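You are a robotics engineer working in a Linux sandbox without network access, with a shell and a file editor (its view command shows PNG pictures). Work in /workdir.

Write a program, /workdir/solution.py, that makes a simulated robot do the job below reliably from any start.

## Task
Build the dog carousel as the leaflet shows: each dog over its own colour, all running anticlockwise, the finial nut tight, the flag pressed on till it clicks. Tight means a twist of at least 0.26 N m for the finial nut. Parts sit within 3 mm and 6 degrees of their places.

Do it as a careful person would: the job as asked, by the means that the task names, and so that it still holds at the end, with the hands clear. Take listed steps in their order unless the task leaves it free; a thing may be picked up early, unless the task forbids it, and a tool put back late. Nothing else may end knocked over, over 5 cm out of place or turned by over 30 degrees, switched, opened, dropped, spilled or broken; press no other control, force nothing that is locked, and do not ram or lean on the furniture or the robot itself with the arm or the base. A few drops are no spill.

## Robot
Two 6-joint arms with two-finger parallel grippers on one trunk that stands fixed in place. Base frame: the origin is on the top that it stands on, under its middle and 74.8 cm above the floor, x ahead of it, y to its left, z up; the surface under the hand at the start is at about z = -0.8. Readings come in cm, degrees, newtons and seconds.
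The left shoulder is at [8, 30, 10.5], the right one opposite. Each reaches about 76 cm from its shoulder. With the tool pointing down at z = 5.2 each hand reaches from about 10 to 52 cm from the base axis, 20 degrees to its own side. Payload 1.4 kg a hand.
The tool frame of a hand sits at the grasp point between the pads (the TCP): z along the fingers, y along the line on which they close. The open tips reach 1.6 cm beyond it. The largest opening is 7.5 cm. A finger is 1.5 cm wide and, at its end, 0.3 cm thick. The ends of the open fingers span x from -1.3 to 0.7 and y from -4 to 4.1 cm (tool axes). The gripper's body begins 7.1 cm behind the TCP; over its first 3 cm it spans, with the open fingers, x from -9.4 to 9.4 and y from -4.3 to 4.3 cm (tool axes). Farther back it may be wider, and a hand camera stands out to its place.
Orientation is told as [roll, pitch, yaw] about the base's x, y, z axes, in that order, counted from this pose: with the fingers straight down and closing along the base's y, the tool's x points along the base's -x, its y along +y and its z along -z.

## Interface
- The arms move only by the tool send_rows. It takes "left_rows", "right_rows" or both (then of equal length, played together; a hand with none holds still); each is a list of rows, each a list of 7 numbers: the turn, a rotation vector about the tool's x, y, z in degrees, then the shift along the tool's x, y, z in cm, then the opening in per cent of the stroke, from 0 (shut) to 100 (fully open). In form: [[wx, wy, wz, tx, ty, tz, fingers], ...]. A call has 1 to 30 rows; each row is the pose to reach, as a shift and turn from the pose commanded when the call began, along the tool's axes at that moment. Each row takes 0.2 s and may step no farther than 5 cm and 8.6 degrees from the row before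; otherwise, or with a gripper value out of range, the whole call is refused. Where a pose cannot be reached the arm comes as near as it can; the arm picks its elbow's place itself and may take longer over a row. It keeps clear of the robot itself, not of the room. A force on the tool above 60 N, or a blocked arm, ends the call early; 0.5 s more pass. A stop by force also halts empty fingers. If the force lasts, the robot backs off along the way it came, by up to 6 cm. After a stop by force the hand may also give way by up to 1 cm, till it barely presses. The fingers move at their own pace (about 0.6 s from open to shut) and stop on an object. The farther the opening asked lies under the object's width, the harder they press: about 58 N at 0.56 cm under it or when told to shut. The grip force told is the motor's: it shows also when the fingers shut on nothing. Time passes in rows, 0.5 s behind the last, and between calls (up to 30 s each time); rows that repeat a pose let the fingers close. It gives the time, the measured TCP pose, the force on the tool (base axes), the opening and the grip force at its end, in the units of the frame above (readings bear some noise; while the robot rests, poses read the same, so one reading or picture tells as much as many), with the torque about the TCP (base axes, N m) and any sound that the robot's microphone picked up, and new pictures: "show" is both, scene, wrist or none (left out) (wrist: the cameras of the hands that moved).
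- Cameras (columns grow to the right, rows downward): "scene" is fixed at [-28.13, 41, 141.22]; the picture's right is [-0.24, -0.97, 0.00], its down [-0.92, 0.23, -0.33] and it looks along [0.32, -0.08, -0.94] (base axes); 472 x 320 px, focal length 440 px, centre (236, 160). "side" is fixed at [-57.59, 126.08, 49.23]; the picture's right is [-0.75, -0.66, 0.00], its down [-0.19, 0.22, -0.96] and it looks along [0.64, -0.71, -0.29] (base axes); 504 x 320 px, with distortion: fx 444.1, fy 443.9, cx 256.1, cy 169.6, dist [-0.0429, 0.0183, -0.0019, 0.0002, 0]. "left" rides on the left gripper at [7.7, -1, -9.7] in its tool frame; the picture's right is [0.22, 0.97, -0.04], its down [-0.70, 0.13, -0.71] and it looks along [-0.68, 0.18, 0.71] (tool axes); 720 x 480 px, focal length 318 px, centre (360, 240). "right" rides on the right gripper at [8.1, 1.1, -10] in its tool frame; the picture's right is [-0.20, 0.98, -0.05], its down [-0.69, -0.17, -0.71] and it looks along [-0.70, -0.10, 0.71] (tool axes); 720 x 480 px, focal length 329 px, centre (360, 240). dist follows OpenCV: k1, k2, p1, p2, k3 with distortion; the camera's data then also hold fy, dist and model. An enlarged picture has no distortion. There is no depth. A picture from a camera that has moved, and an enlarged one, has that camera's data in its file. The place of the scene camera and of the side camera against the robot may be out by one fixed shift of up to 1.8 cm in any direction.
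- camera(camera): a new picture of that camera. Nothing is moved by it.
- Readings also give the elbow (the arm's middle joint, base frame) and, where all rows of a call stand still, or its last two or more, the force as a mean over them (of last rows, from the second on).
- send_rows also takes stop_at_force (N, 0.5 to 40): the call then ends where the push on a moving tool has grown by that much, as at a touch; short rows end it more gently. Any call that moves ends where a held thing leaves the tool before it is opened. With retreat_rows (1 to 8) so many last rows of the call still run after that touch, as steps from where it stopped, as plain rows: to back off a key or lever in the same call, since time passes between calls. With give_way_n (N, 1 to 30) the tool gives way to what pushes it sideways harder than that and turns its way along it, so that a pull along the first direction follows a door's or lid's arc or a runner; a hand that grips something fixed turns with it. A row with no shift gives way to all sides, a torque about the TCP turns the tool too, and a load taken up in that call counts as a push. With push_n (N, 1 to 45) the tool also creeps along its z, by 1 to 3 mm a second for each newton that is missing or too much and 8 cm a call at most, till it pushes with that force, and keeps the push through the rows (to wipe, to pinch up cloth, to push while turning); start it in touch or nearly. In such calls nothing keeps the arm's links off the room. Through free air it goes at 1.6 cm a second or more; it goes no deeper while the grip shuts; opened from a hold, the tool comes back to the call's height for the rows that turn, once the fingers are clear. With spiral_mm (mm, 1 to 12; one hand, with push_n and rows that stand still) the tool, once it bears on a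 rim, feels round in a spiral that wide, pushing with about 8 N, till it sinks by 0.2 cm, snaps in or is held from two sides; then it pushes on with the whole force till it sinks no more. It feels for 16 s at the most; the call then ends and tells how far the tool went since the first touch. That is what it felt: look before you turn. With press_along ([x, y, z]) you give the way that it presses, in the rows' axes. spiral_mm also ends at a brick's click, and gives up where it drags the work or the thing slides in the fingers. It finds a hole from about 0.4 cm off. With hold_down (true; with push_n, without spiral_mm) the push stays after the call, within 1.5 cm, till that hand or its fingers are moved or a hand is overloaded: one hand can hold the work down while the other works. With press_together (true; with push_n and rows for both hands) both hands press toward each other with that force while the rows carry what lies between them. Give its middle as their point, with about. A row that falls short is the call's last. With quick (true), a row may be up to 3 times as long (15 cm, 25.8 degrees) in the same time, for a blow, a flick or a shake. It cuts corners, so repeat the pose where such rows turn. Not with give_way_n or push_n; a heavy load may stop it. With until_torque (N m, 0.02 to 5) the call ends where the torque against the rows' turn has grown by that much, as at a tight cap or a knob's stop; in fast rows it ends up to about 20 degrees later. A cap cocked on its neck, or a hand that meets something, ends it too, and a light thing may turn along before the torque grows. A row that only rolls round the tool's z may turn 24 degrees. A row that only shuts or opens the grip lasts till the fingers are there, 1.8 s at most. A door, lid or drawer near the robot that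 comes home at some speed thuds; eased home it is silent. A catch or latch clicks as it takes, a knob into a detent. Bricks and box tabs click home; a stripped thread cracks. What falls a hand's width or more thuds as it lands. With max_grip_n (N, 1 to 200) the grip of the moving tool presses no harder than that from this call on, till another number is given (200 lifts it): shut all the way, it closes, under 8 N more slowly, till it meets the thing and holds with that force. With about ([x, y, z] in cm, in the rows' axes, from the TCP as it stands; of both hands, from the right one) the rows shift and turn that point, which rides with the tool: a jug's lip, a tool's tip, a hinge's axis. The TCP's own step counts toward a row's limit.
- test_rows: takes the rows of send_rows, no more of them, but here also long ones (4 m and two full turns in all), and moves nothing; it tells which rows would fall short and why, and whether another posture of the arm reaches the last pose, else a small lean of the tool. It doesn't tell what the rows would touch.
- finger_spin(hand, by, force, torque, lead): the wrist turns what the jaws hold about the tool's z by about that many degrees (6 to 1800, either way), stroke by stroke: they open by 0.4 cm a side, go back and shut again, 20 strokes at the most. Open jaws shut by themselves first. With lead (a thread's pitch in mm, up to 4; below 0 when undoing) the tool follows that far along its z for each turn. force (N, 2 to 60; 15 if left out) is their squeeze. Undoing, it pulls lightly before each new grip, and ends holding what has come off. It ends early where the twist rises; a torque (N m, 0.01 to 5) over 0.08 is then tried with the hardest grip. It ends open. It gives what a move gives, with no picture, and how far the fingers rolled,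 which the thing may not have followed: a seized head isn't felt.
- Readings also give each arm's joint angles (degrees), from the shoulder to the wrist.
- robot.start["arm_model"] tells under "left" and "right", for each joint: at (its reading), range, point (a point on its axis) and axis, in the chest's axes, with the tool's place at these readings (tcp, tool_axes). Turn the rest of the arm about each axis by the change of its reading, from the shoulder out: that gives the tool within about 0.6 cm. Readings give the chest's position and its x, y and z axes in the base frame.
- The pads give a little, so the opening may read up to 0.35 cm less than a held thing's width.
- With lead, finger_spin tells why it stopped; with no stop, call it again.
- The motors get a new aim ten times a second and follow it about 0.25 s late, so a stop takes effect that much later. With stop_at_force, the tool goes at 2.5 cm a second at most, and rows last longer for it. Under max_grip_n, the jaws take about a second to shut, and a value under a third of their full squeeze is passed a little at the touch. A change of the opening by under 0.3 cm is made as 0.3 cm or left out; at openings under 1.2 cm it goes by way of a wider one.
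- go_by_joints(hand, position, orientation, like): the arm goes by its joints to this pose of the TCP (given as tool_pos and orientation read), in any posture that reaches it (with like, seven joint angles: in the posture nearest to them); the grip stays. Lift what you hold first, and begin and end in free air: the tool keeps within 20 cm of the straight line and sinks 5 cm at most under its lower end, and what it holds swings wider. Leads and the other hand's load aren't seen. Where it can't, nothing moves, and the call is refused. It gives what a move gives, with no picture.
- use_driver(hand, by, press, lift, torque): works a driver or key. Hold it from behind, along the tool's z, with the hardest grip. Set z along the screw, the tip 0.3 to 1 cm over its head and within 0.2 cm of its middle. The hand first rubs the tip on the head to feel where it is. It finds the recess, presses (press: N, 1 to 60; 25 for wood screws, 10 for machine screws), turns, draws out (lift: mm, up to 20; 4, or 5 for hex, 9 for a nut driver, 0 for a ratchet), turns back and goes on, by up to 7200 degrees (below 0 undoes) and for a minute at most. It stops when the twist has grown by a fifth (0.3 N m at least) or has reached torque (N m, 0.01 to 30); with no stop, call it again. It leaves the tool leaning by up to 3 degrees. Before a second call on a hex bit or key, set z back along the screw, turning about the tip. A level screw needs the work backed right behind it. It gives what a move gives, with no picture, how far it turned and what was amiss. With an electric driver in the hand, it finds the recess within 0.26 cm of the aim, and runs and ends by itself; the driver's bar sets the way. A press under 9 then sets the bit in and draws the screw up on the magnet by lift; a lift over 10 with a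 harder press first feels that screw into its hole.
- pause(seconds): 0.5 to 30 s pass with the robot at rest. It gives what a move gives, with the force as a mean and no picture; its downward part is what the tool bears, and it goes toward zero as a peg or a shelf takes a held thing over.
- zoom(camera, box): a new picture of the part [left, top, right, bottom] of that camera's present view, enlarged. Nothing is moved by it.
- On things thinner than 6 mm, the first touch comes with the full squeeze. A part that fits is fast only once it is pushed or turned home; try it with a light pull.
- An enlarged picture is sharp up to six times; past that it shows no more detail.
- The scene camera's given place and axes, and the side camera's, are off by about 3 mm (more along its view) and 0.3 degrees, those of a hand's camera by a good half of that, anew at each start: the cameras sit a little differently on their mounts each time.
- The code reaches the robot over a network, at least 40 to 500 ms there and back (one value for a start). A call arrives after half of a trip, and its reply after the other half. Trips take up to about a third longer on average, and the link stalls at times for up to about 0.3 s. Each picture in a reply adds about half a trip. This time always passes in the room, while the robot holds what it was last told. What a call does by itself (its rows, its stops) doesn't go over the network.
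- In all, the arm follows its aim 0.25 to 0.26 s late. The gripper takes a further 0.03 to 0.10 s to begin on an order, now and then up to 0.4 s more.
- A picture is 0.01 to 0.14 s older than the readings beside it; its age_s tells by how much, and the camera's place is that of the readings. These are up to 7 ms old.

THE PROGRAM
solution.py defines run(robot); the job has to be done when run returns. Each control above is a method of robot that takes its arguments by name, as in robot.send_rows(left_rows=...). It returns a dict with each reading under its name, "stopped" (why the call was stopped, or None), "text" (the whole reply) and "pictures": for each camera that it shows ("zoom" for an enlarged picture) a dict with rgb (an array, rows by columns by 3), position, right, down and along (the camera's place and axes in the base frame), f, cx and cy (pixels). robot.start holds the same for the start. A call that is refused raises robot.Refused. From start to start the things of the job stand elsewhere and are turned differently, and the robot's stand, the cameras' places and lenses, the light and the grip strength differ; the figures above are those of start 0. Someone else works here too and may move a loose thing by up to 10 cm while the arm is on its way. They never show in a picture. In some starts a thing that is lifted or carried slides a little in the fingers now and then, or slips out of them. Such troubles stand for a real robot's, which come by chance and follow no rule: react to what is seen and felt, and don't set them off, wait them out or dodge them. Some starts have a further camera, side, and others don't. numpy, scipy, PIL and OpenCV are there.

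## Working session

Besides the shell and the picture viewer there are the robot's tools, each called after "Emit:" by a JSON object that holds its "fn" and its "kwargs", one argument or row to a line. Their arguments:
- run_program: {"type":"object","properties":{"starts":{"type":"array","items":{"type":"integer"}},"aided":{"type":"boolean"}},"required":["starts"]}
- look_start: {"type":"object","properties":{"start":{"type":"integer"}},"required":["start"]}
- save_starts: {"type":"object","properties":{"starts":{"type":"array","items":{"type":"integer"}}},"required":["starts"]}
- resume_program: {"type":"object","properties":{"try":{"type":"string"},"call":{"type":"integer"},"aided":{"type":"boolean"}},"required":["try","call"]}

Start 0 reads:
time_s: 0.0
left_tool_pos: [39.75, 29.49, 11.47]
left_orientation: [-0.6, 0.6, 0.1]
left_force: [0.5, 0.2, -0.3]
left_torque: [-0.02, 0.01, 0.05]
left_width: 7.5
left_grip_force: 0.0
left_joint angles: [0.5, 25.2, 0.0, 76.2, 79.2, 89.4, 0.6]
left_elbow: [19.22, 29.9, 34.42]
right_tool_pos: [39.84, -29.4, 12.02]
right_orientation: [0.7, 1.3, -0.1]
right_force: [-0.6, 0.1, 0.1]
right_torque: [0.02, -0.02, -0.01]
right_width: 7.5
right_grip_force: 0.1
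right_joint angles: [0.5, 26.1, 0.0, 73.8, 81.4, 89.2, 0.6]
right_elbow: [19.61, -29.87, 34.22]
chest position: [0.01, -0.0, 10.5]
chest axes: [[1.0, 0.0, 0.0], [0.0, 1.0, 0.0], [0.0, 0.0, 1.0]]
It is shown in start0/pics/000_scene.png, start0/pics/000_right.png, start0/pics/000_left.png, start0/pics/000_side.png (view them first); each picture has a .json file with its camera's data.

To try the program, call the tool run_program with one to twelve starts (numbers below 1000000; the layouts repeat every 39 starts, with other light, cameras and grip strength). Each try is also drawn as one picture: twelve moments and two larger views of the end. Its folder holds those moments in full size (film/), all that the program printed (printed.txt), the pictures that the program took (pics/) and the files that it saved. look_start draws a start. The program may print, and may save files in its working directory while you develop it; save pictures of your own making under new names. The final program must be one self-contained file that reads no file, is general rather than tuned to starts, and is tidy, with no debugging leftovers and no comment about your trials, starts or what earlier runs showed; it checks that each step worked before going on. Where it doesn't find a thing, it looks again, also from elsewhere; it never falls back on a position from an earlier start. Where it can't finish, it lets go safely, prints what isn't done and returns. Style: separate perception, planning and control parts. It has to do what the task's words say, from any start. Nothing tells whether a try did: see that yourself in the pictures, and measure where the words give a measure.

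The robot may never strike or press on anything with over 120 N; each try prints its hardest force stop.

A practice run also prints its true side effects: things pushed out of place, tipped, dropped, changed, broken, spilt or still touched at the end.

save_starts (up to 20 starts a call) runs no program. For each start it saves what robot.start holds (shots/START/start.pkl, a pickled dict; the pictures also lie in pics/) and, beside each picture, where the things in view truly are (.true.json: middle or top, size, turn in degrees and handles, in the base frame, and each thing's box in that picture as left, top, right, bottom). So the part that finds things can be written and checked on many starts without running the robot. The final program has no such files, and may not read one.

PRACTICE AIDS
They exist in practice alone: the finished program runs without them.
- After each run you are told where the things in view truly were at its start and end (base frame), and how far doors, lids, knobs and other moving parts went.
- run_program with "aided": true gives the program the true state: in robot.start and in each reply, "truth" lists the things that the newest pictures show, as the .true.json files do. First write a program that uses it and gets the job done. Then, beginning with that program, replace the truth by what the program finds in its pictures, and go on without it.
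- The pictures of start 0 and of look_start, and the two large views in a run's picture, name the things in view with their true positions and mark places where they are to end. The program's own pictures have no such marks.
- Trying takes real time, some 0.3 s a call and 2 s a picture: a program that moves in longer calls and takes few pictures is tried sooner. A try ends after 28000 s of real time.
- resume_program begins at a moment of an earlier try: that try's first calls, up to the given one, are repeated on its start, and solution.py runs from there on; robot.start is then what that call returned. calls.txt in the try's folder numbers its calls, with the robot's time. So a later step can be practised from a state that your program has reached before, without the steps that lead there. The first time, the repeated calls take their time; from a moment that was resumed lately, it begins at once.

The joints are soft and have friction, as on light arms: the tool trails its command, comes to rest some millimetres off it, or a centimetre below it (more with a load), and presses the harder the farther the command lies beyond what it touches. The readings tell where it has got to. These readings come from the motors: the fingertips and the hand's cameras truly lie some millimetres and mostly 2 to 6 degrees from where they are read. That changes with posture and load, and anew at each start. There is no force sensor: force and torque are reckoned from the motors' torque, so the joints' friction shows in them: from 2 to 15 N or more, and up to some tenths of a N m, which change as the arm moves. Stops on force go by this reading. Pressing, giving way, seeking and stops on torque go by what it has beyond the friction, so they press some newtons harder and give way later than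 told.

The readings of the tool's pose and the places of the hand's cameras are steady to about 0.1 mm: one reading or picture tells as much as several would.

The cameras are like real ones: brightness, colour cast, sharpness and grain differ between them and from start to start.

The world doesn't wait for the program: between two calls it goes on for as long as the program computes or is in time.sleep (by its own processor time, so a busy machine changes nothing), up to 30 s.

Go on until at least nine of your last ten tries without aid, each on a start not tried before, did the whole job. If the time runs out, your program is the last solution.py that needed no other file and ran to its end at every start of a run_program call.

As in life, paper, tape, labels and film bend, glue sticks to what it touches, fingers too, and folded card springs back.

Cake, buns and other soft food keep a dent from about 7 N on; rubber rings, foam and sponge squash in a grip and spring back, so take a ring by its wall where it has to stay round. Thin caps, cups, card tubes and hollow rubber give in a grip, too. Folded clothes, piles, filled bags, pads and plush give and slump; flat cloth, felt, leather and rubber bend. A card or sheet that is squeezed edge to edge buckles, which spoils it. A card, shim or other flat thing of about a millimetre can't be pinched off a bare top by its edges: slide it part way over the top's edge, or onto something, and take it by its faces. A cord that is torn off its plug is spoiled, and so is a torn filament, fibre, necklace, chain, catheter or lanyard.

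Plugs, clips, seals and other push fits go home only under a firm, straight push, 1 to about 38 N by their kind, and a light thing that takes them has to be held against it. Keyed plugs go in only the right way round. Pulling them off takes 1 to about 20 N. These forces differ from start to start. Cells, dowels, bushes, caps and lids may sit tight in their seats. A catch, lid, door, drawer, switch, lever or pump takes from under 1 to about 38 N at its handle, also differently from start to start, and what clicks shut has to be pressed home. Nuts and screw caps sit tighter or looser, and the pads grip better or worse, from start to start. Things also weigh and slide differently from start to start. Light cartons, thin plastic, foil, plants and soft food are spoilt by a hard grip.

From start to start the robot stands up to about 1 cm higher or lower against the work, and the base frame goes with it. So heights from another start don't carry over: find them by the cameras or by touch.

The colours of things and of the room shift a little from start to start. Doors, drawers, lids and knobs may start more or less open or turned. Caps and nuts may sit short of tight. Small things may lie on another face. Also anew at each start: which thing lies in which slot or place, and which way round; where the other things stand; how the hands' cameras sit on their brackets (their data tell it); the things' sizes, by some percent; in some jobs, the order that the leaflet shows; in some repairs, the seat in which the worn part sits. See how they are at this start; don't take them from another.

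```bash
cd /workdir; ls -laR . | head -50; cat start0/pics/*.json; nproc; free -g; python3 -c "import sys,numpy,scipy,cv2;print(sys.version,numpy.__version__,scipy.__version__,cv2.__version__)"; pip list 2>/dev/null
```

```text
.:
total 16
drwxr-xr-x  4 agent agent 4096 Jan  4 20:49 .
drwxr-xr-x 22 root  root  4096 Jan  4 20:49 ..
drwxr-xr-x  2 agent agent 4096 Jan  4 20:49 pics
drwxr-xr-x  3 agent agent 4096 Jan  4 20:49 start0

./pics:
total 8
drwxr-xr-x 2 agent agent 4096 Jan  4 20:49 .
drwxr-xr-x 4 agent agent 4096 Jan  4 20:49 ..

./start0:
total 12
drwxr-xr-x 3 agent agent 4096 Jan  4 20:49 .
drwxr-xr-x 4 agent agent 4096 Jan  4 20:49 ..
drwxr-xr-x 2 agent agent 4096 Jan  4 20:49 pics

./start0/pics:
total 1340
drwxr-xr-x 2 agent agent   4096 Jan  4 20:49 .
drwxr-xr-x 3 agent agent   4096 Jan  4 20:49 ..
-rw-r--r-- 1 agent agent    194 Jan  1  1970 000_left.json
-rw-r--r-- 1 agent agent 451975 Jan  1  1970 000_left.png
-rw-r--r-- 1 agent agent    197 Jan  1  1970 000_right.json
-rw-r--r-- 1 agent agent 389658 Jan  1  1970 000_right.png
-rw-r--r-- 1 agent agent    197 Jan  1  1970 000_scene.json
-rw-r--r-- 1 agent agent 277140 Jan  1  1970 000_scene.png
-rw-r--r-- 1 agent agent    277 Jan  1  1970 000_side.json
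-rw-r--r-- 1 agent agent 219117 Jan  1  1970 000_side.png
{"position": [32.14, 28.71, 21.22], "right": [-0.2187, 0.9751, 0.0346], "down": [0.7055, 0.1335, 0.696], "along": [0.6741, 0.1767, -0.7172], "f": 318.3, "cx": 360.0, "cy": 240.0, "age_s": 0.026}{"position": [31.94, -28.39, 22.22], "right": [0.2008, 0.9781, 0.0557], "down": [0.7029, -0.1834, 0.6872], "along": [0.6823, -0.0988, -0.7243], "f": 328.8, "cx": 360.0, "cy": 240.0, "age_s": 0.033}{"position": [-28.13, 41.0, 141.22], "right": [-0.2435, -0.9699, 0.0], "down": [-0.9151, 0.2298, -0.3313], "along": [0.3214, -0.0807, -0.9435], "f": 439.6, "cx": 236.0, "cy": 160.0, "age_s": 0.095}{"position": [-57.59, 126.08, 49.23], "right": [-0.7473, -0.6644, 0.0], "down": [-0.1946, 0.2188, -0.9562], "along": [0.6353, -0.7146, -0.2928], "f": 444.1, "cx": 256.1, "cy": 169.6, "fy": 443.9, "dist": [-0.0429, 0.0183, -0.0019, 0.0002, 0], "model": "radial", "age_s": 0.067}2
               total        used        free      shared  buff/cache   available
Mem:               3           0           3           0           0           3
Swap:              0           0           0
3.13.15 (main, Aug  5 2026, 12:25:43) [GCC 15.3.0] 2.3.5 1.16.1 4.12.0
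```

View /workdir/start0/pics/000_scene.png

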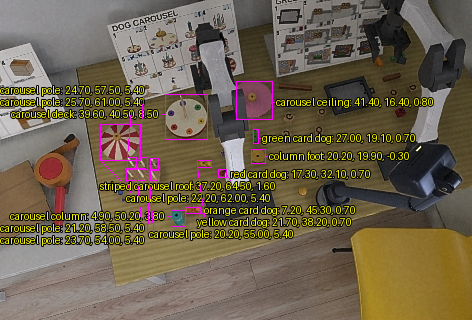

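View /workdir/start0/pics/000_right.png

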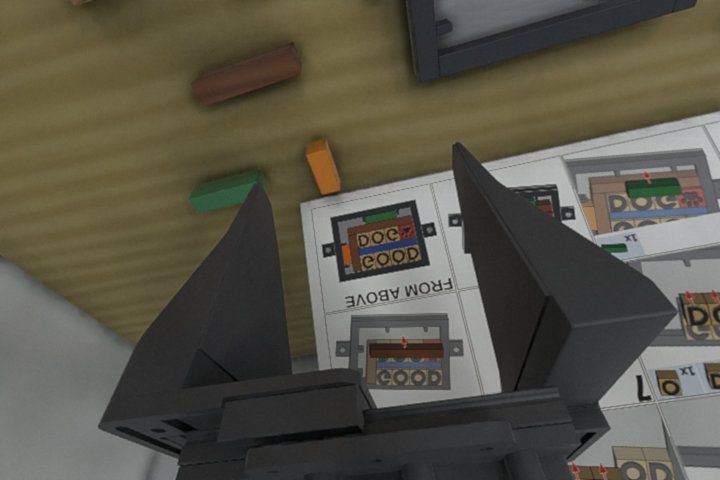

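View /workdir/start0/pics/000_left.png

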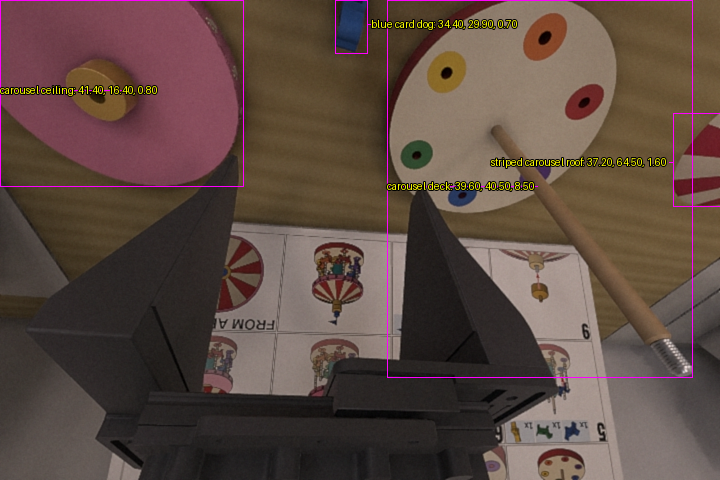

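View /workdir/start0/pics/000_side.png

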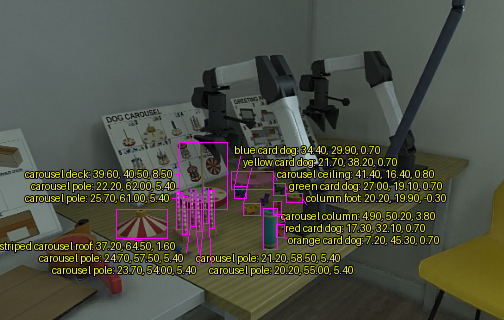

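Emit:
{"fn": "save_starts", "kwargs": {
  "starts": [0,1,2,3,4,5,6,7,8,9,10,11,12,13,14,15,16,17,18,19]
}}

```text
shots/0: start.pkl, pics/000_scene.true.json, pics/000_right.true.json, pics/000_left.true.json, pics/000_side.true.json
shots/1: start.pkl, pics/000_scene.true.json, pics/000_right.true.json, pics/000_left.true.json, pics/000_side.true.json
shots/2: start.pkl, pics/000_scene.true.json, pics/000_right.true.json, pics/000_left.true.json, pics/000_side.true.json
shots/3: start.pkl, pics/000_scene.true.json, pics/000_right.true.json, pics/000_left.true.json, pics/000_side.true.json
shots/4: start.pkl, pics/000_scene.true.json, pics/000_right.true.json, pics/000_left.true.json, pics/000_side.true.json
shots/5: start.pkl, pics/000_scene.true.json, pics/000_right.true.json, pics/000_left.true.json, pics/000_side.true.json
shots/6: start.pkl, pics/000_scene.true.json, pics/000_right.true.json, pics/000_left.true.json, pics/000_side.true.json
shots/7: start.pkl, pics/000_scene.true.json, pics/000_right.true.json, pics/000_left.true.json, pics/000_side.true.json
shots/8: start.pkl, pics/000_scene.true.json, pics/000_right.true.json, pics/000_left.true.json, pics/000_side.true.json
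shots/9: start.pkl, pics/000_scene.true.json, pics/000_right.true.json, pics/000_left.true.json, pics/000_side.true.json
shots/10: start.pkl, pics/000_scene.true.json, pics/000_right.true.json, pics/000_left.true.json, pics/000_side.true.json
shots/11: start.pkl, pics/000_scene.true.json, pics/000_right.true.json, pics/000_left.true.json, pics/000_side.true.json
shots/12: start.pkl, pics/000_scene.true.json, pics/000_right.true.json, pics/000_left.true.json, pics/000_side.true.json
shots/13: start.pkl, pics/000_scene.true.json, pics/000_right.true.json, pics/000_left.true.json, pics/000_side.true.json
shots/14: start.pkl, pics/000_scene.true.json, pics/000_right.true.json, pics/000_left.true.json, pics/000_side.true.json
shots/15: start.pkl, pics/000_scene.true.json, pics/000_right.true.json, pics/000_left.true.json, pics/000_side.true.json
shots/16: start.pkl, pics/000_scene.true.json, pics/000_right.true.json, pics/000_left.true.json, pics/000_side.true.json
shots/17: start.pkl, pics/000_scene.true.json, pics/000_right.true.json, pics/000_left.true.json, pics/000_side.true.json
shots/18: start.pkl, pics/000_scene.true.json, pics/000_right.true.json, pics/000_left.true.json, pics/000_side.true.json
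shots/19: start.pkl, pics/000_scene.true.json, pics/000_right.true.json, pics/000_left.true.json, pics/000_side.true.json
```

Emit:
{"fn": "save_starts", "kwargs": {
  "starts": [20,21,22,23,24,25,26,27,28,29,30,31,32,33,34,35,36,37,38,39]
}}

```text
shots/20: start.pkl, pics/000_scene.true.json, pics/000_right.true.json, pics/000_left.true.json, pics/000_side.true.json
shots/21: start.pkl, pics/000_scene.true.json, pics/000_right.true.json, pics/000_left.true.json, pics/000_side.true.json
shots/22: start.pkl, pics/000_scene.true.json, pics/000_right.true.json, pics/000_left.true.json, pics/000_side.true.json
start 23: the simulator could not run this start; take another
shots/24: start.pkl, pics/000_scene.true.json, pics/000_right.true.json, pics/000_left.true.json, pics/000_side.true.json
shots/25: start.pkl, pics/000_scene.true.json, pics/000_right.true.json, pics/000_left.true.json, pics/000_side.true.json
shots/26: start.pkl, pics/000_scene.true.json, pics/000_right.true.json, pics/000_left.true.json, pics/000_side.true.json
shots/27: start.pkl, pics/000_scene.true.json, pics/000_right.true.json, pics/000_left.true.json, pics/000_side.true.json
shots/28: start.pkl, pics/000_scene.true.json, pics/000_right.true.json, pics/000_left.true.json, pics/000_side.true.json
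shots/29: start.pkl, pics/000_scene.true.json, pics/000_right.true.json, pics/000_left.true.json, pics/000_side.true.json
shots/30: start.pkl, pics/000_scene.true.json, pics/000_right.true.json, pics/000_left.true.json, pics/000_side.true.json
shots/31: start.pkl, pics/000_scene.true.json, pics/000_right.true.json, pics/000_left.true.json, pics/000_side.true.json
shots/32: start.pkl, pics/000_scene.true.json, pics/000_right.true.json, pics/000_left.true.json, pics/000_side.true.json
shots/33: start.pkl, pics/000_scene.true.json, pics/000_right.true.json, pics/000_left.true.json, pics/000_side.true.json
shots/34: start.pkl, pics/000_scene.true.json, pics/000_right.true.json, pics/000_left.true.json, pics/000_side.true.json
shots/35: start.pkl, pics/000_scene.true.json, pics/000_right.true.json, pics/000_left.true.json, pics/000_side.true.json
shots/36: start.pkl, pics/000_scene.true.json, pics/000_right.true.json, pics/000_left.true.json, pics/000_side.true.json
shots/37: start.pkl, pics/000_scene.true.json, pics/000_right.true.json, pics/000_left.true.json, pics/000_side.true.json
shots/38: start.pkl, pics/000_scene.true.json, pics/000_right.true.json, pics/000_left.true.json, pics/000_side.true.json
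shots/39: start.pkl, pics/000_scene.true.json, pics/000_right.true.json, pics/000_left.true.json, pics/000_side.true.json
```

```bash
cd /workdir; ls shots/0 shots/0/pics; cat shots/0/pics/000_scene.true.json; echo; cat shots/0/pics/000_left.true.json; echo; python3 -c "
import pickle
s=pickle.load(open('shots/0/start.pkl','rb'))
for k,v in s.items():
    if k=='pictures':
        for c,p in v.items(): print(c,{a:(b if a!='rgb' else b.shape) for a,b in p.items()})
    else: print(k,v)
"
```

```text
shots/0:
pics
start.pkl

shots/0/pics:
000_left.json
000_left.png
000_left.true.json
000_right.json
000_right.png
000_right.true.json
000_scene.json
000_scene.png
000_scene.true.json
000_side.json
000_side.png
000_side.true.json
{"time_s": 0.0, "things": [{"name": "carousel deck", "centre": [39.6, 40.5, 8.5], "size": [14.4, 14.4, 18.5], "yaw": -150.0, "tilt": 0, "foot_top_z": [-0.8, 17.8], "box": [165, 94, 207, 139]}, {"name": "column foot", "centre": [20.2, 19.9, -0.3], "size": [4.8, 4.8, 1.0], "yaw": -13.0, "tilt": 0, "foot_top_z": [-0.8, 0.2], "box": [251, 149, 265, 163]}, {"name": "carousel column", "centre": [4.9, 50.2, 3.8], "size": [3.3, 3.3, 9.2], "yaw": -80.0, "tilt": 0, "foot_top_z": [-0.8, 8.5], "box": [171, 210, 185, 226]}, {"name": "carousel ceiling", "centre": [41.4, 16.4, 0.8], "size": [14.5, 14.5, 3.1], "yaw": 115.0, "tilt": 0, "foot_top_z": [-0.8, 2.3], "box": [236, 81, 272, 119]}, {"name": "striped carousel roof", "centre": [37.2, 64.5, 1.6], "size": [13.4, 13.4, 4.7], "yaw": -91.0, "tilt": 0, "foot_top_z": [-0.8, 4.0], "box": [100, 124, 140, 160]}, {"name": "carousel pole", "centre": [22.2, 62.0, 5.4], "size": [1.2, 1.2, 11.3], "yaw": 103.0, "tilt": 0, "foot_top_z": [-0.3, 11.0], "box": [126, 168, 135, 180]}, {"name": "red card dog", "centre": [17.3, 32.1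, 0.7], "size": [4.7, 1.2, 2.9], "yaw": 112.0, "tilt": 0, "foot_top_z": [-0.8, 2.1], "box": [218, 169, 226, 177]}, {"name": "carousel pole", "centre": [21.2, 58.5, 5.4], "size": [1.2, 1.2, 11.3], "yaw": 50.0, "tilt": 0, "foot_top_z": [-0.3, 11.0], "box": [137, 168, 145, 180]}, {"name": "orange card dog", "centre": [7.2, 45.3, 0.7], "size": [4.7, 1.2, 2.9], "yaw": -101.0, "tilt": 0, "foot_top_z": [-0.8, 2.1], "box": [185, 207, 200, 213]}, {"name": "carousel pole", "centre": [20.2, 55.0, 5.4], "size": [1.2, 1.2, 11.3], "yaw": -60.0, "tilt": 0, "foot_top_z": [-0.3, 11.0], "box": [149, 169, 157, 180]}, {"name": "yellow card dog", "centre": [21.7, 38.2, 0.7], "size": [4.7, 1.2, 2.9], "yaw": -113.0, "tilt": 0, "foot_top_z": [-0.8, 2.1], "box": [197, 160, 211, 167]}, {"name": "carousel pole", "centre": [25.7, 61.0, 5.4], "size": [1.2, 1.2, 11.3], "yaw": -168.0, "tilt": 0, "foot_top_z": [-0.3, 11.0], "box": [127, 157, 136, 169]}, {"name": "green card dog", "centre": [27.0, 19.1, 0.7], "size": [4.7, 1.2, 2.9], "yaw": -7.0, "tilt": 0, "foot_top_z": [-0.8, 2.1], "box": [253, 129, 258, 143]}, {"name": "carousel pole", "centre": [24.7, 57.5, 5.4], "size": [1.2, 1.2, 11.3], "yaw": -171.0, "tilt": 0, "foot_top_z": [-0.3, 11.0], "box": [139, 157, 147, 169]}, {"name": "blue card dog", "centre": [34.4, 29.9, 0.7], "size": [4.7, 1.2, 2.9], "yaw": -5.0, "tilt": 0, "foot_top_z": [-0.8, 2.1]}, {"name": "carousel pole", "centre": [23.7, 54.0, 5.4], "size": [1.2, 1.2, 11.3], "yaw": 144.0, "tilt": 0, "foot_top_z": [-0.3, 11.0], "box": [150, 158, 158, 170]}]}
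{"time_s": 0.0, "things": [{"name": "carousel deck", "centre": [39.6, 40.5, 8.5], "size": [14.4, 14.4, 18.5], "yaw": -150.0, "tilt": 0, "foot_top_z": [-0.8, 17.8], "box": [387, 0, 692, 377]}, {"name": "column foot", "centre": [20.2, 19.9, -0.3], "size": [4.8, 4.8, 1.0], "yaw": -13.0, "tilt": 0, "foot_top_z": [-0.8, 0.2]}, {"name": "carousel column", "centre": [4.9, 50.2, 3.8], "size": [3.3, 3.3, 9.2], "yaw": -80.0, "tilt": 0, "foot_top_z": [-0.8, 8.5]}, {"name": "carousel ceiling", "centre": [41.4, 16.4, 0.8], "size": [14.5, 14.5, 3.1], "yaw": 115.0, "tilt": 0, "foot_top_z": [-0.8, 2.3], "box": [0, 0, 243, 186]}, {"name": "striped carousel roof", "centre": [37.2, 64.5, 1.6], "size": [13.4, 13.4, 4.7], "yaw": -91.0, "tilt": 0, "foot_top_z": [-0.8, 4.0], "box": [673, 113, 720, 206]}, {"name": "carousel pole", "centre": [22.2, 62.0, 5.4], "size": [1.2, 1.2, 11.3], "yaw": 103.0, "tilt": 0, "foot_top_z": [-0.3, 11.0]}, {"name": "red card dog", "centre": [17.3, 32.1, 0.7], "size": [4.7, 1.2, 2.9], "yaw": 112.0, "tilt": 0, "foot_top_z": [-0.8, 2.1]}, {"name": "carousel pole", "centre": [21.2, 58.5, 5.4], "size": [1.2, 1.2, 11.3], "yaw": 50.0, "tilt": 0, "foot_top_z": [-0.3, 11.0]}, {"name": "orange card dog", "centre": [7.2, 45.3, 0.7], "size": [4.7, 1.2, 2.9], "yaw": -101.0, "tilt": 0, "foot_top_z": [-0.8, 2.1]}, {"name": "carousel pole", "centre": [20.2, 55.0, 5.4], "size": [1.2, 1.2, 11.3], "yaw": -60.0, "tilt": 0, "foot_top_z": [-0.3, 11.0]}, {"name": "yellow card dog", "centre": [21.7, 38.2, 0.7], "size": [4.7, 1.2, 2.9], "yaw": -113.0, "tilt": 0, "foot_top_z": [-0.8, 2.1]}, {"name": "carousel pole", "centre": [25.7, 61.0, 5.4], "size": [1.2, 1.2, 11.3], "yaw": -168.0, "tilt": 0, "foot_top_z": [-0.3, 11.0]}, {"name": "green card dog", "centre": [27.0, 19.1, 0.7], "size": [4.7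, 1.2, 2.9], "yaw": -7.0, "tilt": 0, "foot_top_z": [-0.8, 2.1]}, {"name": "carousel pole", "centre": [24.7, 57.5, 5.4], "size": [1.2, 1.2, 11.3], "yaw": -171.0, "tilt": 0, "foot_top_z": [-0.3, 11.0]}, {"name": "blue card dog", "centre": [34.4, 29.9, 0.7], "size": [4.7, 1.2, 2.9], "yaw": -5.0, "tilt": 0, "foot_top_z": [-0.8, 2.1], "box": [335, 0, 367, 53]}, {"name": "carousel pole", "centre": [23.7, 54.0, 5.4], "size": [1.2, 1.2, 11.3], "yaw": 144.0, "tilt": 0, "foot_top_z": [-0.3, 11.0]}]}
stopped None
text time_s: 0.0
left_tool_pos: [39.75, 29.49, 11.47]
left_orientation: [-0.6, 0.6, 0.1]
left_force: [0.5, 0.2, -0.3]
left_torque: [-0.02, 0.01, 0.05]
left_width: 7.5
left_grip_force: 0.0
left_joint angles: [0.5, 25.2, 0.0, 76.2, 79.2, 89.4, 0.6]
left_elbow: [19.22, 29.9, 34.42]
right_tool_pos: [39.84, -29.4, 12.02]
right_orientation: [0.7, 1.3, -0.1]
right_force: [-0.6, 0.1, 0.1]
right_torque: [0.02, -0.02, -0.01]
right_width: 7.5
right_grip_force: 0.1
right_joint angles: [0.5, 26.1, 0.0, 73.8, 81.4, 89.2, 0.6]
right_elbow: [19.61, -29.87, 34.22]
chest position: [0.01, -0.0, 10.5]
chest axes: [[1.0, 0.0, 0.0], [0.0, 1.0, 0.0], [0.0, 0.0, 1.0]]
time_s 0.0
left_tool_pos [39.75, 29.49, 11.47]
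left_orientation [-0.6, 0.6, 0.1]
left_force [0.5, 0.2, -0.3]
left_torque [-0.02, 0.01, 0.05]
left_width 7.5
left_grip_force 0.0
left_joint angles [0.5, 25.2, 0.0, 76.2, 79.2, 89.4, 0.6]
left_elbow [19.22, 29.9, 34.42]
right_tool_pos [39.84, -29.4, 12.02]
right_orientation [0.7, 1.3, -0.1]
right_force [-0.6, 0.1, 0.1]
right_torque [0.02, -0.02, -0.01]
right_width 7.5
right_grip_force 0.1
right_joint angles [0.5, 26.1, 0.0, 73.8, 81.4, 89.2, 0.6]
right_elbow [19.61, -29.87, 34.22]
chest position [0.01, -0.0, 10.5]
chest axes [[1.0, 0.0, 0.0], [0.0, 1.0, 0.0], [0.0, 0.0, 1.0]]
scene {'position': array([-28.13,  41.  , 141.22]), 'right': array([-0.2435, -0.9699,  0.    ]), 'down': array([-0.9151,  0.2298, -0.3313]), 'along': array([ 0.3214, -0.0807, -0.9435]), 'f': 439.6, 'cx': 236.0, 'cy': 160.0, 'age_s': 0.095, 'rgb': (320, 472, 3)}
right {'position': array([ 31.94, -28.39,  22.22]), 'right': array([0.2008, 0.9781, 0.0557]), 'down': array([ 0.7029, -0.1834,  0.6872]), 'along': array([ 0.6823, -0.0988, -0.7243]), 'f': 328.8, 'cx': 360.0, 'cy': 240.0, 'age_s': 0.033, 'rgb': (480, 720, 3)}
left {'position': array([32.14, 28.71, 21.22]), 'right': array([-0.2187,  0.9751,  0.0346]), 'down': array([0.7055, 0.1335, 0.696 ]), 'along': array([ 0.6741,  0.1767, -0.7172]), 'f': 318.3, 'cx': 360.0, 'cy': 240.0, 'age_s': 0.026, 'rgb': (480, 720, 3)}
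side {'position': array([-57.59, 126.08,  49.23]), 'right': array([-0.7473, -0.6644,  0.    ]), 'down': array([-0.1946,  0.2188, -0.9562]), 'along': array([ 0.6353, -0.7146, -0.2928]), 'f': 444.1, 'cx': 256.1, 'cy': 169.6, 'fy': 443.9, 'dist': array([-0.0429,  0.0183, -0.0019,  0.0002,  0.    ]), 'model': 'radial', 'age_s': 0.067, 'rgb': (320, 504, 3)}
arm_model {'left': {'at': [0.5, 25.16, 0.0, 76.2, 79.25, 89.4, 0.59], 'range': [[-148.0, 173.0], [-88.0, 118.0], [0.0, 0.0], [2.0, 175.0], [-88.0, 88.0], [2.0, 178.0], [-118.0, 118.0]], 'point': [[6.0, 30.0, -4.09], [8.0, 29.98, 0.0], [8.0, 29.98, 0.0], [19.22, 29.88, 23.9], [44.42, 29.67, 24.96], [48.29, 29.63, 17.52], [44.31, 29.63, 14.03]], 'axis': [[0.0, 0.0, -1.0], [0.0086, 1.0, 0.0], [0.0, 0.0, 0.0], [0.0086, 1.0, 0.0], [0.0086, 1.0, 0.0], [0.9999, -0.0086, -0.0106], [0.0107, 0.0104, 0.9999]], 'slides': [False, False, False, False, False, False, False], 'tcp': [39.77, 29.49, 0.98], 'tool_axes': [[-0.9999, -0.0016, 0.0107], [-0.0018, 0.9999, -0.0103], [-0.0107, -0.0104, -0.9999]]}, 'right': {'at': [0.55, 26.1, 0.0, 73.77, 81.38, 89.25, 0.63], 'range': [[-148.0, 173.0], [-88.0, 118.0], [0.0, 0.0], [2.0, 175.0], [-88.0, 88.0], [2.0, 178.0], [-118.0, 118.0]], 'point': [[6.0, -30.0, -4.09], [8.0, -29.98, 0.0], [8.0, -29.98, 0.0], [19.61, -29.87, 23.71], [44.78, -29.63, 25.42], [48.57, -29.59, 17.94], [44.54, -29.59, 14.5]], 'axis': [[0.0, 0.0, 1.0], [-0.0095, 1.0, 0.0], [0.0, 0.0, 0.0], [-0.0095, 1.0, 0.0], [-0.0095, 1.0, 0.0], [-0.9997, -0.0095, 0.0218], [-0.0219, 0.013, -0.9997]], 'slides': [False, False, False, False, False, False, False], 'tcp': [39.85, -29.41, 1.5], 'tool_axes': [[-0.9998, 0.0014, 0.022], [0.0017, 0.9999, 0.0129], [-0.0219, 0.013, -0.9997]]}}
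```

```bash
cd /workdir; mkdir -p dev v; cat > dev/mont.py <<'E'
import pickle,cv2,numpy as np,os
ss=[i for i in range(40) if os.path.exists(f'shots/{i}/start.pkl')]
for k in range(0,len(ss),12):
    ims=[]
    for i in ss[k:k+12]:
        s=pickle.load(open(f'shots/{i}/start.pkl','rb'))
        im=s['pictures']['scene']['rgb'][...,::-1].copy()
        im=cv2.resize(im,(472,320))
        cv2.putText(im,str(i),(5,20),0,0.7,(0,255,255),2); ims.append(im)
    while len(ims)%4: ims.append(ims[0]*0)
    cv2.imwrite(f'v/m{k//12}.png',np.vstack([np.hstack(ims[j:j+4]) for j in range(0,len(ims),4)]))
for i in ss:
    s=pickle.load(open(f'shots/{i}/start.pkl','rb'))
    p=s['pictures']
    print(i,list(p),p['scene']['position'],p['scene']['along'],p['scene']['f'],p['scene']['rgb'].shape,s['left_tool_pos'],s['right_tool_pos'], p['side']['position'] if 'side' in p else None)
E
python3 dev/mont.py
```

```text
0 ['scene', 'right', 'left', 'side'] [-28.13  41.   141.22] [ 0.3214 -0.0807 -0.9435] 439.6 (320, 472, 3) [39.75, 29.49, 11.47] [39.84, -29.4, 12.02] [-57.59 126.08  49.23]
1 ['scene', 'right', 'left', 'side'] [  2.23  43.11 114.9 ] [ 0.1304 -0.0944 -0.987 ] 265.6 (320, 472, 3) [39.66, 29.47, 12.34] [39.74, -29.53, 12.02] [-44.17  97.86  41.59]
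2 ['scene', 'right', 'left', 'side'] [ 13.46 -10.52  94.89] [ 0.194   0.2215 -0.9557] 404.9 (320, 472, 3) [39.87, 29.87, 11.13] [39.6, -29.5, 12.38] [-37.45 -83.2   50.29]
3 ['scene', 'right', 'left', 'side'] [  3.66  14.18 116.38] [ 0.3112  0.0703 -0.9478] 406.1 (320, 472, 3) [19.23, 62.75, 11.27] [39.99, -29.44, 11.94] [  8.29 201.92  52.09]
4 ['scene', 'right', 'left', 'side'] [  1.29  -8.9  103.17] [ 0.241   0.0926 -0.9661] 357.6 (320, 472, 3) [39.86, 29.47, 11.5] [39.86, -29.41, 12.0] [ 29.84 -81.52  46.92]
5 ['scene', 'right', 'left', 'side'] [  5.64 -10.86  99.27] [ 0.1663  0.0754 -0.9832] 279.8 (320, 472, 3) [39.69, 29.5, 11.93] [39.58, -29.56, 12.5] [-47.03 -44.83  37.16]
6 ['scene', 'right', 'left', 'side'] [ 5.31 -7.93 93.91] [ 0.2932  0.1278 -0.9475] 422.8 (320, 472, 3) [39.82, 29.45, 11.6] [39.81, -29.48, 12.4] [-29.05 -47.05  43.41]
7 ['scene', 'right', 'left', 'side'] [12.36 -6.28 97.64] [ 0.1797  0.0642 -0.9816] 319.6 (320, 472, 3) [39.88, 29.47, 11.89] [39.59, -29.5, 12.79] [23.29 86.47 39.84]
8 ['scene', 'right', 'left', 'side'] [  8.56  -4.35 105.17] [ 0.2234  0.1214 -0.9671] 349.0 (320, 472, 3) [19.6, 62.81, 11.27] [39.8, -29.54, 12.0] [-22.12 -59.16  35.66]
9 ['scene', 'right', 'left', 'side'] [ 28.49   1.9  109.52] [-0.0346  0.1074 -0.9936] 276.1 (320, 472, 3) [18.54, 62.64, 11.09] [39.89, -29.43, 11.93] [-42.94 -41.9   45.76]
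10 ['scene', 'right', 'left', 'side'] [ 12.58 -19.59  99.72] [ 0.125   0.2705 -0.9546] 439.6 (320, 472, 3) [39.83, 29.39, 11.93] [39.4, -29.46, 12.46] [30.24 87.55 37.46]
11 ['scene', 'right', 'left', 'side'] [10.97 15.76 95.3 ] [ 0.2173 -0.0659 -0.9739] 306.6 (320, 472, 3) [39.87, 29.4, 12.0] [39.78, -29.5, 12.08] [25.13 80.22 35.37]
12 ['scene', 'right', 'left', 'side'] [ 5.54 -3.37 96.07] [ 0.2921  0.0457 -0.9553] 389.2 (320, 472, 3) [39.71, 29.5, 11.46] [39.85, -29.37, 11.94] [46.   82.04 32.09]
13 ['scene', 'right', 'left', 'side'] [  2.52  66.41 113.95] [ 0.2119 -0.2554 -0.9433] 280.3 (320, 472, 3) [39.76, 29.43, 10.86] [39.86, -29.4, 12.11] [ 13.8  125.6   55.58]
14 ['scene', 'right', 'left', 'side'] [15.6  -9.53 97.14] [ 0.1926  0.1773 -0.9651] 394.6 (320, 472, 3) [39.79, 29.37, 12.55] [39.43, -29.46, 12.6] [17.49 81.9  38.67]
15 ['scene', 'right', 'left', 'side'] [ -2.49  -6.77 132.11] [ 0.2193  0.0314 -0.9751] 439.6 (320, 472, 3) [39.69, 29.44, 12.05] [39.44, -29.52, 12.62] [ 36.42 -79.16  41.48]
16 ['scene', 'right', 'left', 'side'] [  3.9    9.47 106.55] [ 0.2715  0.0016 -0.9624] 406.7 (320, 472, 3) [20.44, 62.47, 11.44] [39.82, -29.48, 12.02] [ 40.22 105.25  44.33]
17 ['scene', 'right', 'left', 'side'] [ 39.6   -0.42 104.8 ] [-0.0887  0.103  -0.9907] 404.8 (320, 472, 3) [39.92, 29.4, 11.3] [39.81, -29.48, 12.01] [-31.59 -51.3   43.19]
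18 ['scene', 'right', 'left', 'side'] [ 18.85  52.5  110.35] [ 0.1591 -0.2651 -0.951 ] 329.9 (320, 472, 3) [18.91, 62.33, 12.17] [39.81, -29.48, 12.03] [ 65.18 148.79  36.96]
19 ['scene', 'right', 'left', 'side'] [ -0.17   8.19 103.8 ] [ 0.3255  0.0218 -0.9453] 360.7 (320, 472, 3) [18.8, 52.7, 12.65] [29.92, -24.2, 12.59] [ 36.78 116.    30.91]
20 ['scene', 'right', 'left', 'side'] [  9.64  -8.73 102.68] [ 0.2924  0.2127 -0.9323] 418.8 (320, 472, 3) [17.97, 53.39, 12.11] [39.51, -29.43, 12.71] [-22.79 -51.82  48.  ]
21 ['scene', 'right', 'left', 'side'] [ 49.11  30.64 119.08] [-0.1894  0.1215 -0.9743] 427.7 (320, 472, 3) [39.77, 29.54, 10.95] [39.94, -29.47, 12.45] [-25.21 112.43  44.66]
22 ['scene', 'right', 'left', 'side'] [-16.98  15.67 135.33] [ 0.285  -0.0589 -0.9567] 439.6 (320, 472, 3) [39.7, 29.46, 12.77] [39.82, -29.41, 11.07] [44.1  86.02 38.52]
24 ['scene', 'right', 'left', 'side'] [ 10.29   5.6  104.2 ] [ 0.1353 -0.0819 -0.9874] 365.4 (320, 472, 3) [39.75, 29.42, 11.46] [39.86, -29.47, 11.99] [22.44 85.02 33.04]
25 ['scene', 'right', 'left', 'side'] [ 51.83  21.43 113.93] [-0.2605  0.2568 -0.9307] 418.6 (320, 472, 3) [6.8, 66.23, 11.34] [39.54, -29.53, 12.35] [  9.71 121.94  48.39]
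26 ['scene', 'right', 'left', 'side'] [  4.85   0.32 105.3 ] [ 0.1066 -0.0258 -0.994 ] 299.5 (320, 472, 3) [39.62, 29.43, 11.48] [39.91, -29.51, 12.02] [ -2.54 -79.29  47.82]
27 ['scene', 'right', 'left', 'side'] [  3.2  -11.4   96.43] [ 0.2376  0.0839 -0.9677] 329.1 (320, 472, 3) [39.64, 29.45, 11.52] [40.01, -29.48, 11.98] [31.14 76.4  39.35]
28 ['scene', 'right', 'left', 'side'] [ 59.35  21.04 147.89] [-0.2329  0.1072 -0.9666] 439.6 (320, 472, 3) [18.59, 62.55, 11.95] [39.85, -29.48, 12.02] [-102.36  136.81   52.55]
29 ['scene', 'right', 'left', 'side'] [-14.2    8.59 106.33] [ 0.3525  0.0286 -0.9354] 330.8 (320, 472, 3) [21.18, 62.03, 10.74] [39.86, -29.41, 12.01] [77.11 85.07 55.98]
30 ['scene', 'right', 'left', 'side'] [ 10.6   14.39 109.52] [ 0.1566 -0.058  -0.986 ] 339.2 (320, 472, 3) [18.74, 62.17, 11.99] [39.78, -29.46, 12.04] [-26.57 -51.96  51.8 ]
31 ['scene', 'right', 'left', 'side'] [13.51 -8.05 97.01] [ 0.142   0.0398 -0.9891] 297.4 (320, 472, 3) [39.76, 29.41, 11.51] [39.83, -29.47, 12.02] [40.26 75.93 45.44]
32 ['scene', 'right', 'left', 'side'] [  9.51   8.03 105.36] [ 0.217   0.0325 -0.9756] 390.7 (320, 472, 3) [16.39, 54.18, 12.39] [39.86, -29.49, 12.04] [-44.98 -36.29  42.45]
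33 ['scene', 'right', 'left', 'side'] [  4.33   6.97 109.59] [ 0.1714 -0.0199 -0.985 ] 288.2 (320, 472, 3) [20.45, 62.49, 11.19] [39.73, -29.48, 12.01] [-102.6   129.75   42.14]
34 ['scene', 'right', 'left', 'side'] [-17.64  16.22 143.88] [ 0.3438  0.0135 -0.939 ] 439.6 (320, 472, 3) [39.86, 29.48, 11.44] [39.76, -29.47, 12.02] [-19.12 107.53  34.91]
35 ['scene', 'right', 'left', 'side'] [  4.93   7.46 107.81] [ 0.2793  0.0588 -0.9584] 413.1 (320, 472, 3) [19.83, 62.74, 11.26] [39.81, -29.51, 12.06] [-31.76 -51.86  43.23]
36 ['scene', 'right', 'left', 'side'] [  4.06  56.74 113.9 ] [ 0.2225 -0.174  -0.9593] 290.4 (320, 472, 3) [39.81, 29.46, 11.48] [39.75, -29.48, 12.04] [-16.92 116.37  48.41]
37 ['scene', 'right', 'left', 'side'] [ 21.89  -4.23 103.74] [ 0.0418  0.     -0.9991] 335.8 (320, 472, 3) [30.64, 29.52, 12.79] [39.54, -29.41, 12.81] [-68.9  -63.74 129.33]
38 ['scene', 'right', 'left', 'side'] [  0.23 -32.78 128.65] [ 0.2159  0.3104 -0.9258] 439.6 (320, 472, 3) [21.0, 52.18, 12.97] [39.79, -29.34, 12.33] [-26.68  75.74  40.55]
39 ['scene', 'right', 'left', 'side'] [-16.36  10.73 109.4 ] [ 0.3674  0.0809 -0.9265] 396.2 (320, 472, 3) [39.72, 29.5, 11.46] [39.85, -29.4, 12.02] [-26.83 100.72  53.33]
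```

View /workdir/v/m0.png

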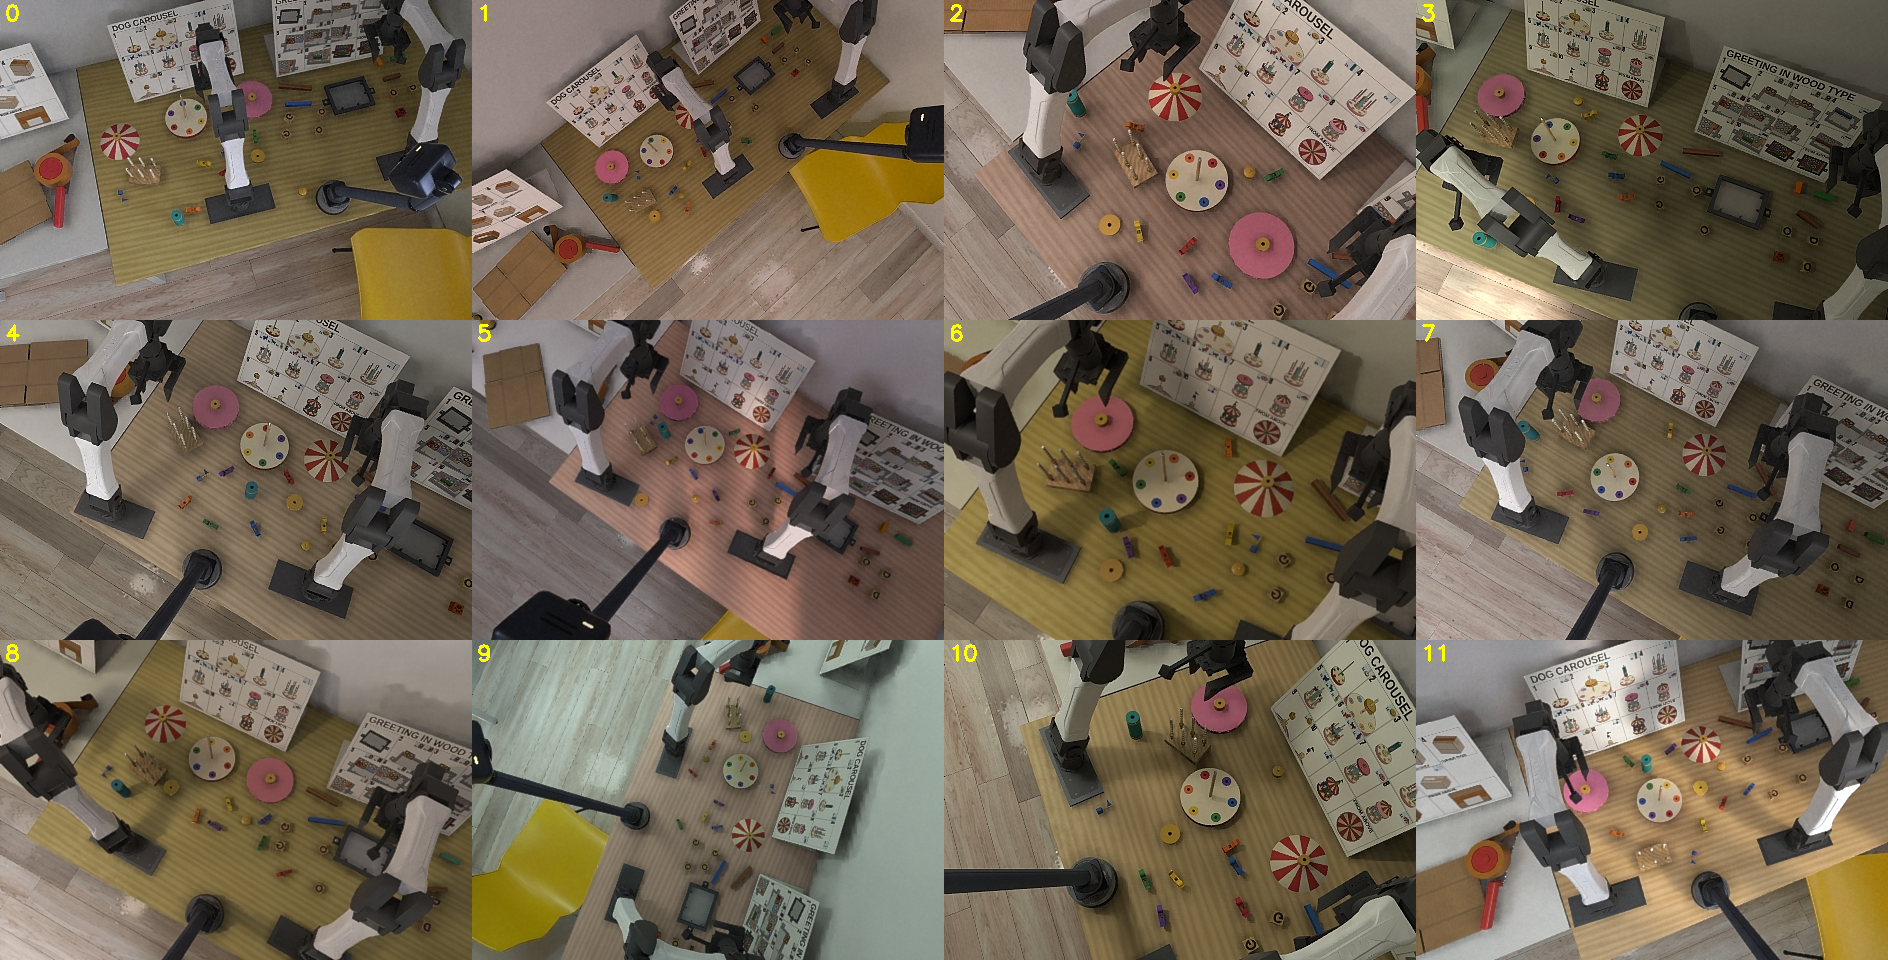

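```bash
cd /workdir; cat > solution.py <<'E'
def run(robot):
    for box in ([250,0,472,185],[250,0,360,100],[330,20,472,130],[270,60,420,185],[170,110,290,215],[140,200,300,300],[290,150,360,200],[110,80,160,160],[280,205,355,285],[195,65,265,130]):
        r=robot.zoom(camera='scene',box=box)
        print(r['text'], {k:(v if k!='rgb' else v.shape) for k,v in r['pictures']['zoom'].items()})
    print([m for m in dir(robot) if not m.startswith('_')])
E
```

```text
(no output)
```

Emit:
{"fn": "run_program", "kwargs": {
  "starts": [2],
  "aided": true
}}

```text
start 2: the program ran to its end; ended at 1 s after 10 calls; force stops 0; side effects: none; picture: runs/003_start2/film.png
truly, at the start (base frame, cm): carousel deck middle [31.5, 4.7, 8.7], turned 96.0 degrees; column foot middle [9.4, 10.2, -0.4], turned 53.0 degrees; carousel column middle [21.4, 38.2, 3.9], turned -102.0 degrees; carousel ceiling middle [32.6, -16.2, 0.7], turned -75.0 degrees; striped carousel roof middle [42.6, 25.2, 1.6], turned -79.0 degrees; carousel pole middle [22.1, 21.7, 5.5], turned 140.0 degrees; red card dog middle [19.7, -5.4, 0.6], turned 1.0 degrees; carousel pole middle [21.5, 18.0, 5.5], turned -18.0 degrees; orange card dog middle [29.2, 24.9, 0.6], turned 129.0 degrees; carousel pole middle [20.8, 14.3, 5.5], turned -163.0 degrees; yellow card dog middle [13.5, 4.4, 0.6], turned 61.0 degrees; carousel pole middle [25.8, 21.1, 5.5], turned -177.0 degrees; green card dog middle [46.1, -6.5, 0.6], turned 165.0 degrees; carousel pole middle [25.2, 17.4, 5.5], turned -66.0 degrees; blue card dog middle [20.4, -16.0, 0.6], turned 107.0 degrees; carousel pole middle [24.5, 13.7, 5.5], turned 118.0 degrees
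truly, at the end (base frame, cm): carousel deck middle [31.5, 4.7, 8.7], turned 96.0 degrees; column foot middle [9.4, 10.2, -0.4], turned 53.0 degrees; carousel column middle [21.4, 38.2, 3.9], turned -102.0 degrees; carousel ceiling middle [32.6, -16.2, 0.7], turned -75.0 degrees; striped carousel roof middle [42.6, 25.2, 1.6], turned -79.0 degrees; carousel pole middle [22.1, 21.7, 5.5], turned 140.0 degrees; red card dog middle [19.7, -5.4, 0.6], turned 1.0 degrees; carousel pole middle [21.5, 18.0, 5.5], turned -18.0 degrees; orange card dog middle [29.2, 24.9, 0.6], turned 129.0 degrees; carousel pole middle [20.8, 14.3, 5.5], turned -163.0 degrees; yellow card dog middle [13.5, 4.4, 0.6], turned 61.0 degrees; carousel pole middle [25.8, 21.1, 5.5], turned -177.0 degrees; green card dog middle [46.1, -6.5, 0.6], turned 165.0 degrees; carousel pole middle [25.2, 17.4, 5.5], turned -66.0 degrees; blue card dog middle [20.4, -16.0, 0.6], turned 107.0 degrees; carousel pole middle [24.5, 13.7, 5.5], turned 118.0 degrees
2, 'cy': 512.0, 'age_s': 0.049, 'rgb': (320, 472, 3)}
2.91 times; it has an f, cx and cy of its own {'position': array([ 13.46, -10.52,  94.89]), 'right': array([ 0.7523, -0.6588,  0.    ]), 'down': array([-0.6296, -0.719 , -0.2944]), 'along': array([ 0.194 ,  0.2215, -0.9557]), 'f': 1177.9, 'cx': -214.5, 'cy': 407.3, 'age_s': 0.056, 'rgb': (320, 472, 3)}
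2.56 times; it has an f, cx and cy of its own {'position': array([ 13.46, -10.52,  94.89]), 'right': array([ 0.7523, -0.6588,  0.    ]), 'down': array([-0.6296, -0.719 , -0.2944]), 'along': array([ 0.194 ,  0.2215, -0.9557]), 'f': 1036.5, 'cx': -43.0, 'cy': 256.0, 'age_s': 0.032, 'rgb': (320, 472, 3)}
3.05 times; it has an f, cx and cy of its own {'position': array([ 13.46, -10.52,  94.89]), 'right': array([ 0.7523, -0.6588,  0.    ]), 'down': array([-0.6296, -0.719 , -0.2944]), 'along': array([ 0.194 ,  0.2215, -0.9557]), 'f': 1234.0, 'cx': 254.3, 'cy': 152.4, 'age_s': 0.043, 'rgb': (320, 472, 3)}
2.95 times; it has an f, cx and cy of its own {'position': array([ 13.46, -10.52,  94.89]), 'right': array([ 0.7523, -0.6588,  0.    ]), 'down': array([-0.6296, -0.719 , -0.2944]), 'along': array([ 0.194 ,  0.2215, -0.9557]), 'f': 1194.4, 'cx': 283.2, 'cy': -105.5, 'age_s': 0.053, 'rgb': (320, 472, 3)}
6.40 times; it has an f, cx and cy of its own {'position': array([ 13.46, -10.52,  94.89]), 'right': array([ 0.7523, -0.6588,  0.    ]), 'down': array([-0.6296, -0.719 , -0.2944]), 'along': array([ 0.194 ,  0.2215, -0.9557]), 'f': 2591.3, 'cx': -333.6, 'cy': 64.0, 'age_s': 0.03, 'rgb': (320, 472, 3)}
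4.00 times; it has an f, cx and cy of its own {'position': array([ 13.46, -10.52,  94.89]), 'right': array([ 0.7523, -0.6588,  0.    ]), 'down': array([-0.6296, -0.719 , -0.2944]), 'along': array([ 0.194 ,  0.2215, -0.9557]), 'f': 1619.6, 'cx': 640.0, 'cy': 320.0, 'age_s': 0.05, 'rgb': (320, 472, 3)}
4.00 times; it has an f, cx and cy of its own {'position': array([ 13.46, -10.52,  94.89]), 'right': array([ 0.7523, -0.6588,  0.    ]), 'down': array([-0.6296, -0.719 , -0.2944]), 'along': array([ 0.194 ,  0.2215, -0.9557]), 'f': 1619.6, 'cx': -90.0, 'cy': -180.0, 'age_s': 0.037, 'rgb': (320, 472, 3)}
4.92 times; it has an f, cx and cy of its own {'position': array([ 13.46, -10.52,  94.89]), 'right': array([ 0.7523, -0.6588,  0.    ]), 'down': array([-0.6296, -0.719 , -0.2944]), 'along': array([ 0.194 ,  0.2215, -0.9557]), 'f': 1993.3, 'cx': 265.5, 'cy': 467.7, 'age_s': 0.037, 'rgb': (320, 472, 3)}
['Refused', 'start']
```

Emit:
{"fn": "look_start", "kwargs": {
  "start": 2
}}

```text
time_s: 0.0
left_tool_pos: [39.87, 29.87, 11.13]
left_orientation: [-0.9, 0.4, 0.7]
left_force: [-0.5, 0.0, -0.7]
left_torque: [-0.04, -0.01, -0.01]
left_width: 7.5
left_grip_force: 0.0
left_joint angles: [-0.3, 25.1, 0.0, 77.0, 78.2, 89.1, 0.4]
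left_elbow: [19.2, 30.08, 34.4]
right_tool_pos: [39.6, -29.5, 12.38]
right_orientation: [0.5, 1.8, 0.0]
right_force: [0.4, 0.7, 0.3]
right_torque: [0.02, -0.02, 0.0]
right_width: 7.5
right_grip_force: 0.0
right_joint angles: [0.5, 26.0, 0.0, 73.1, 82.6, 89.4, 0.5]
right_elbow: [19.6, -29.89, 34.19]
chest position: [-0.0, -0.01, 10.52]
chest axes: [[1.0, 0.0, 0.0], [0.0, 1.0, 0.0], [0.0, 0.0, 1.0]]
pictures: runs/004_start2/pics/000_scene.png, runs/004_start2/pics/000_right.png, runs/004_start2/pics/000_left.png, runs/004_start2/pics/000_side.png
```

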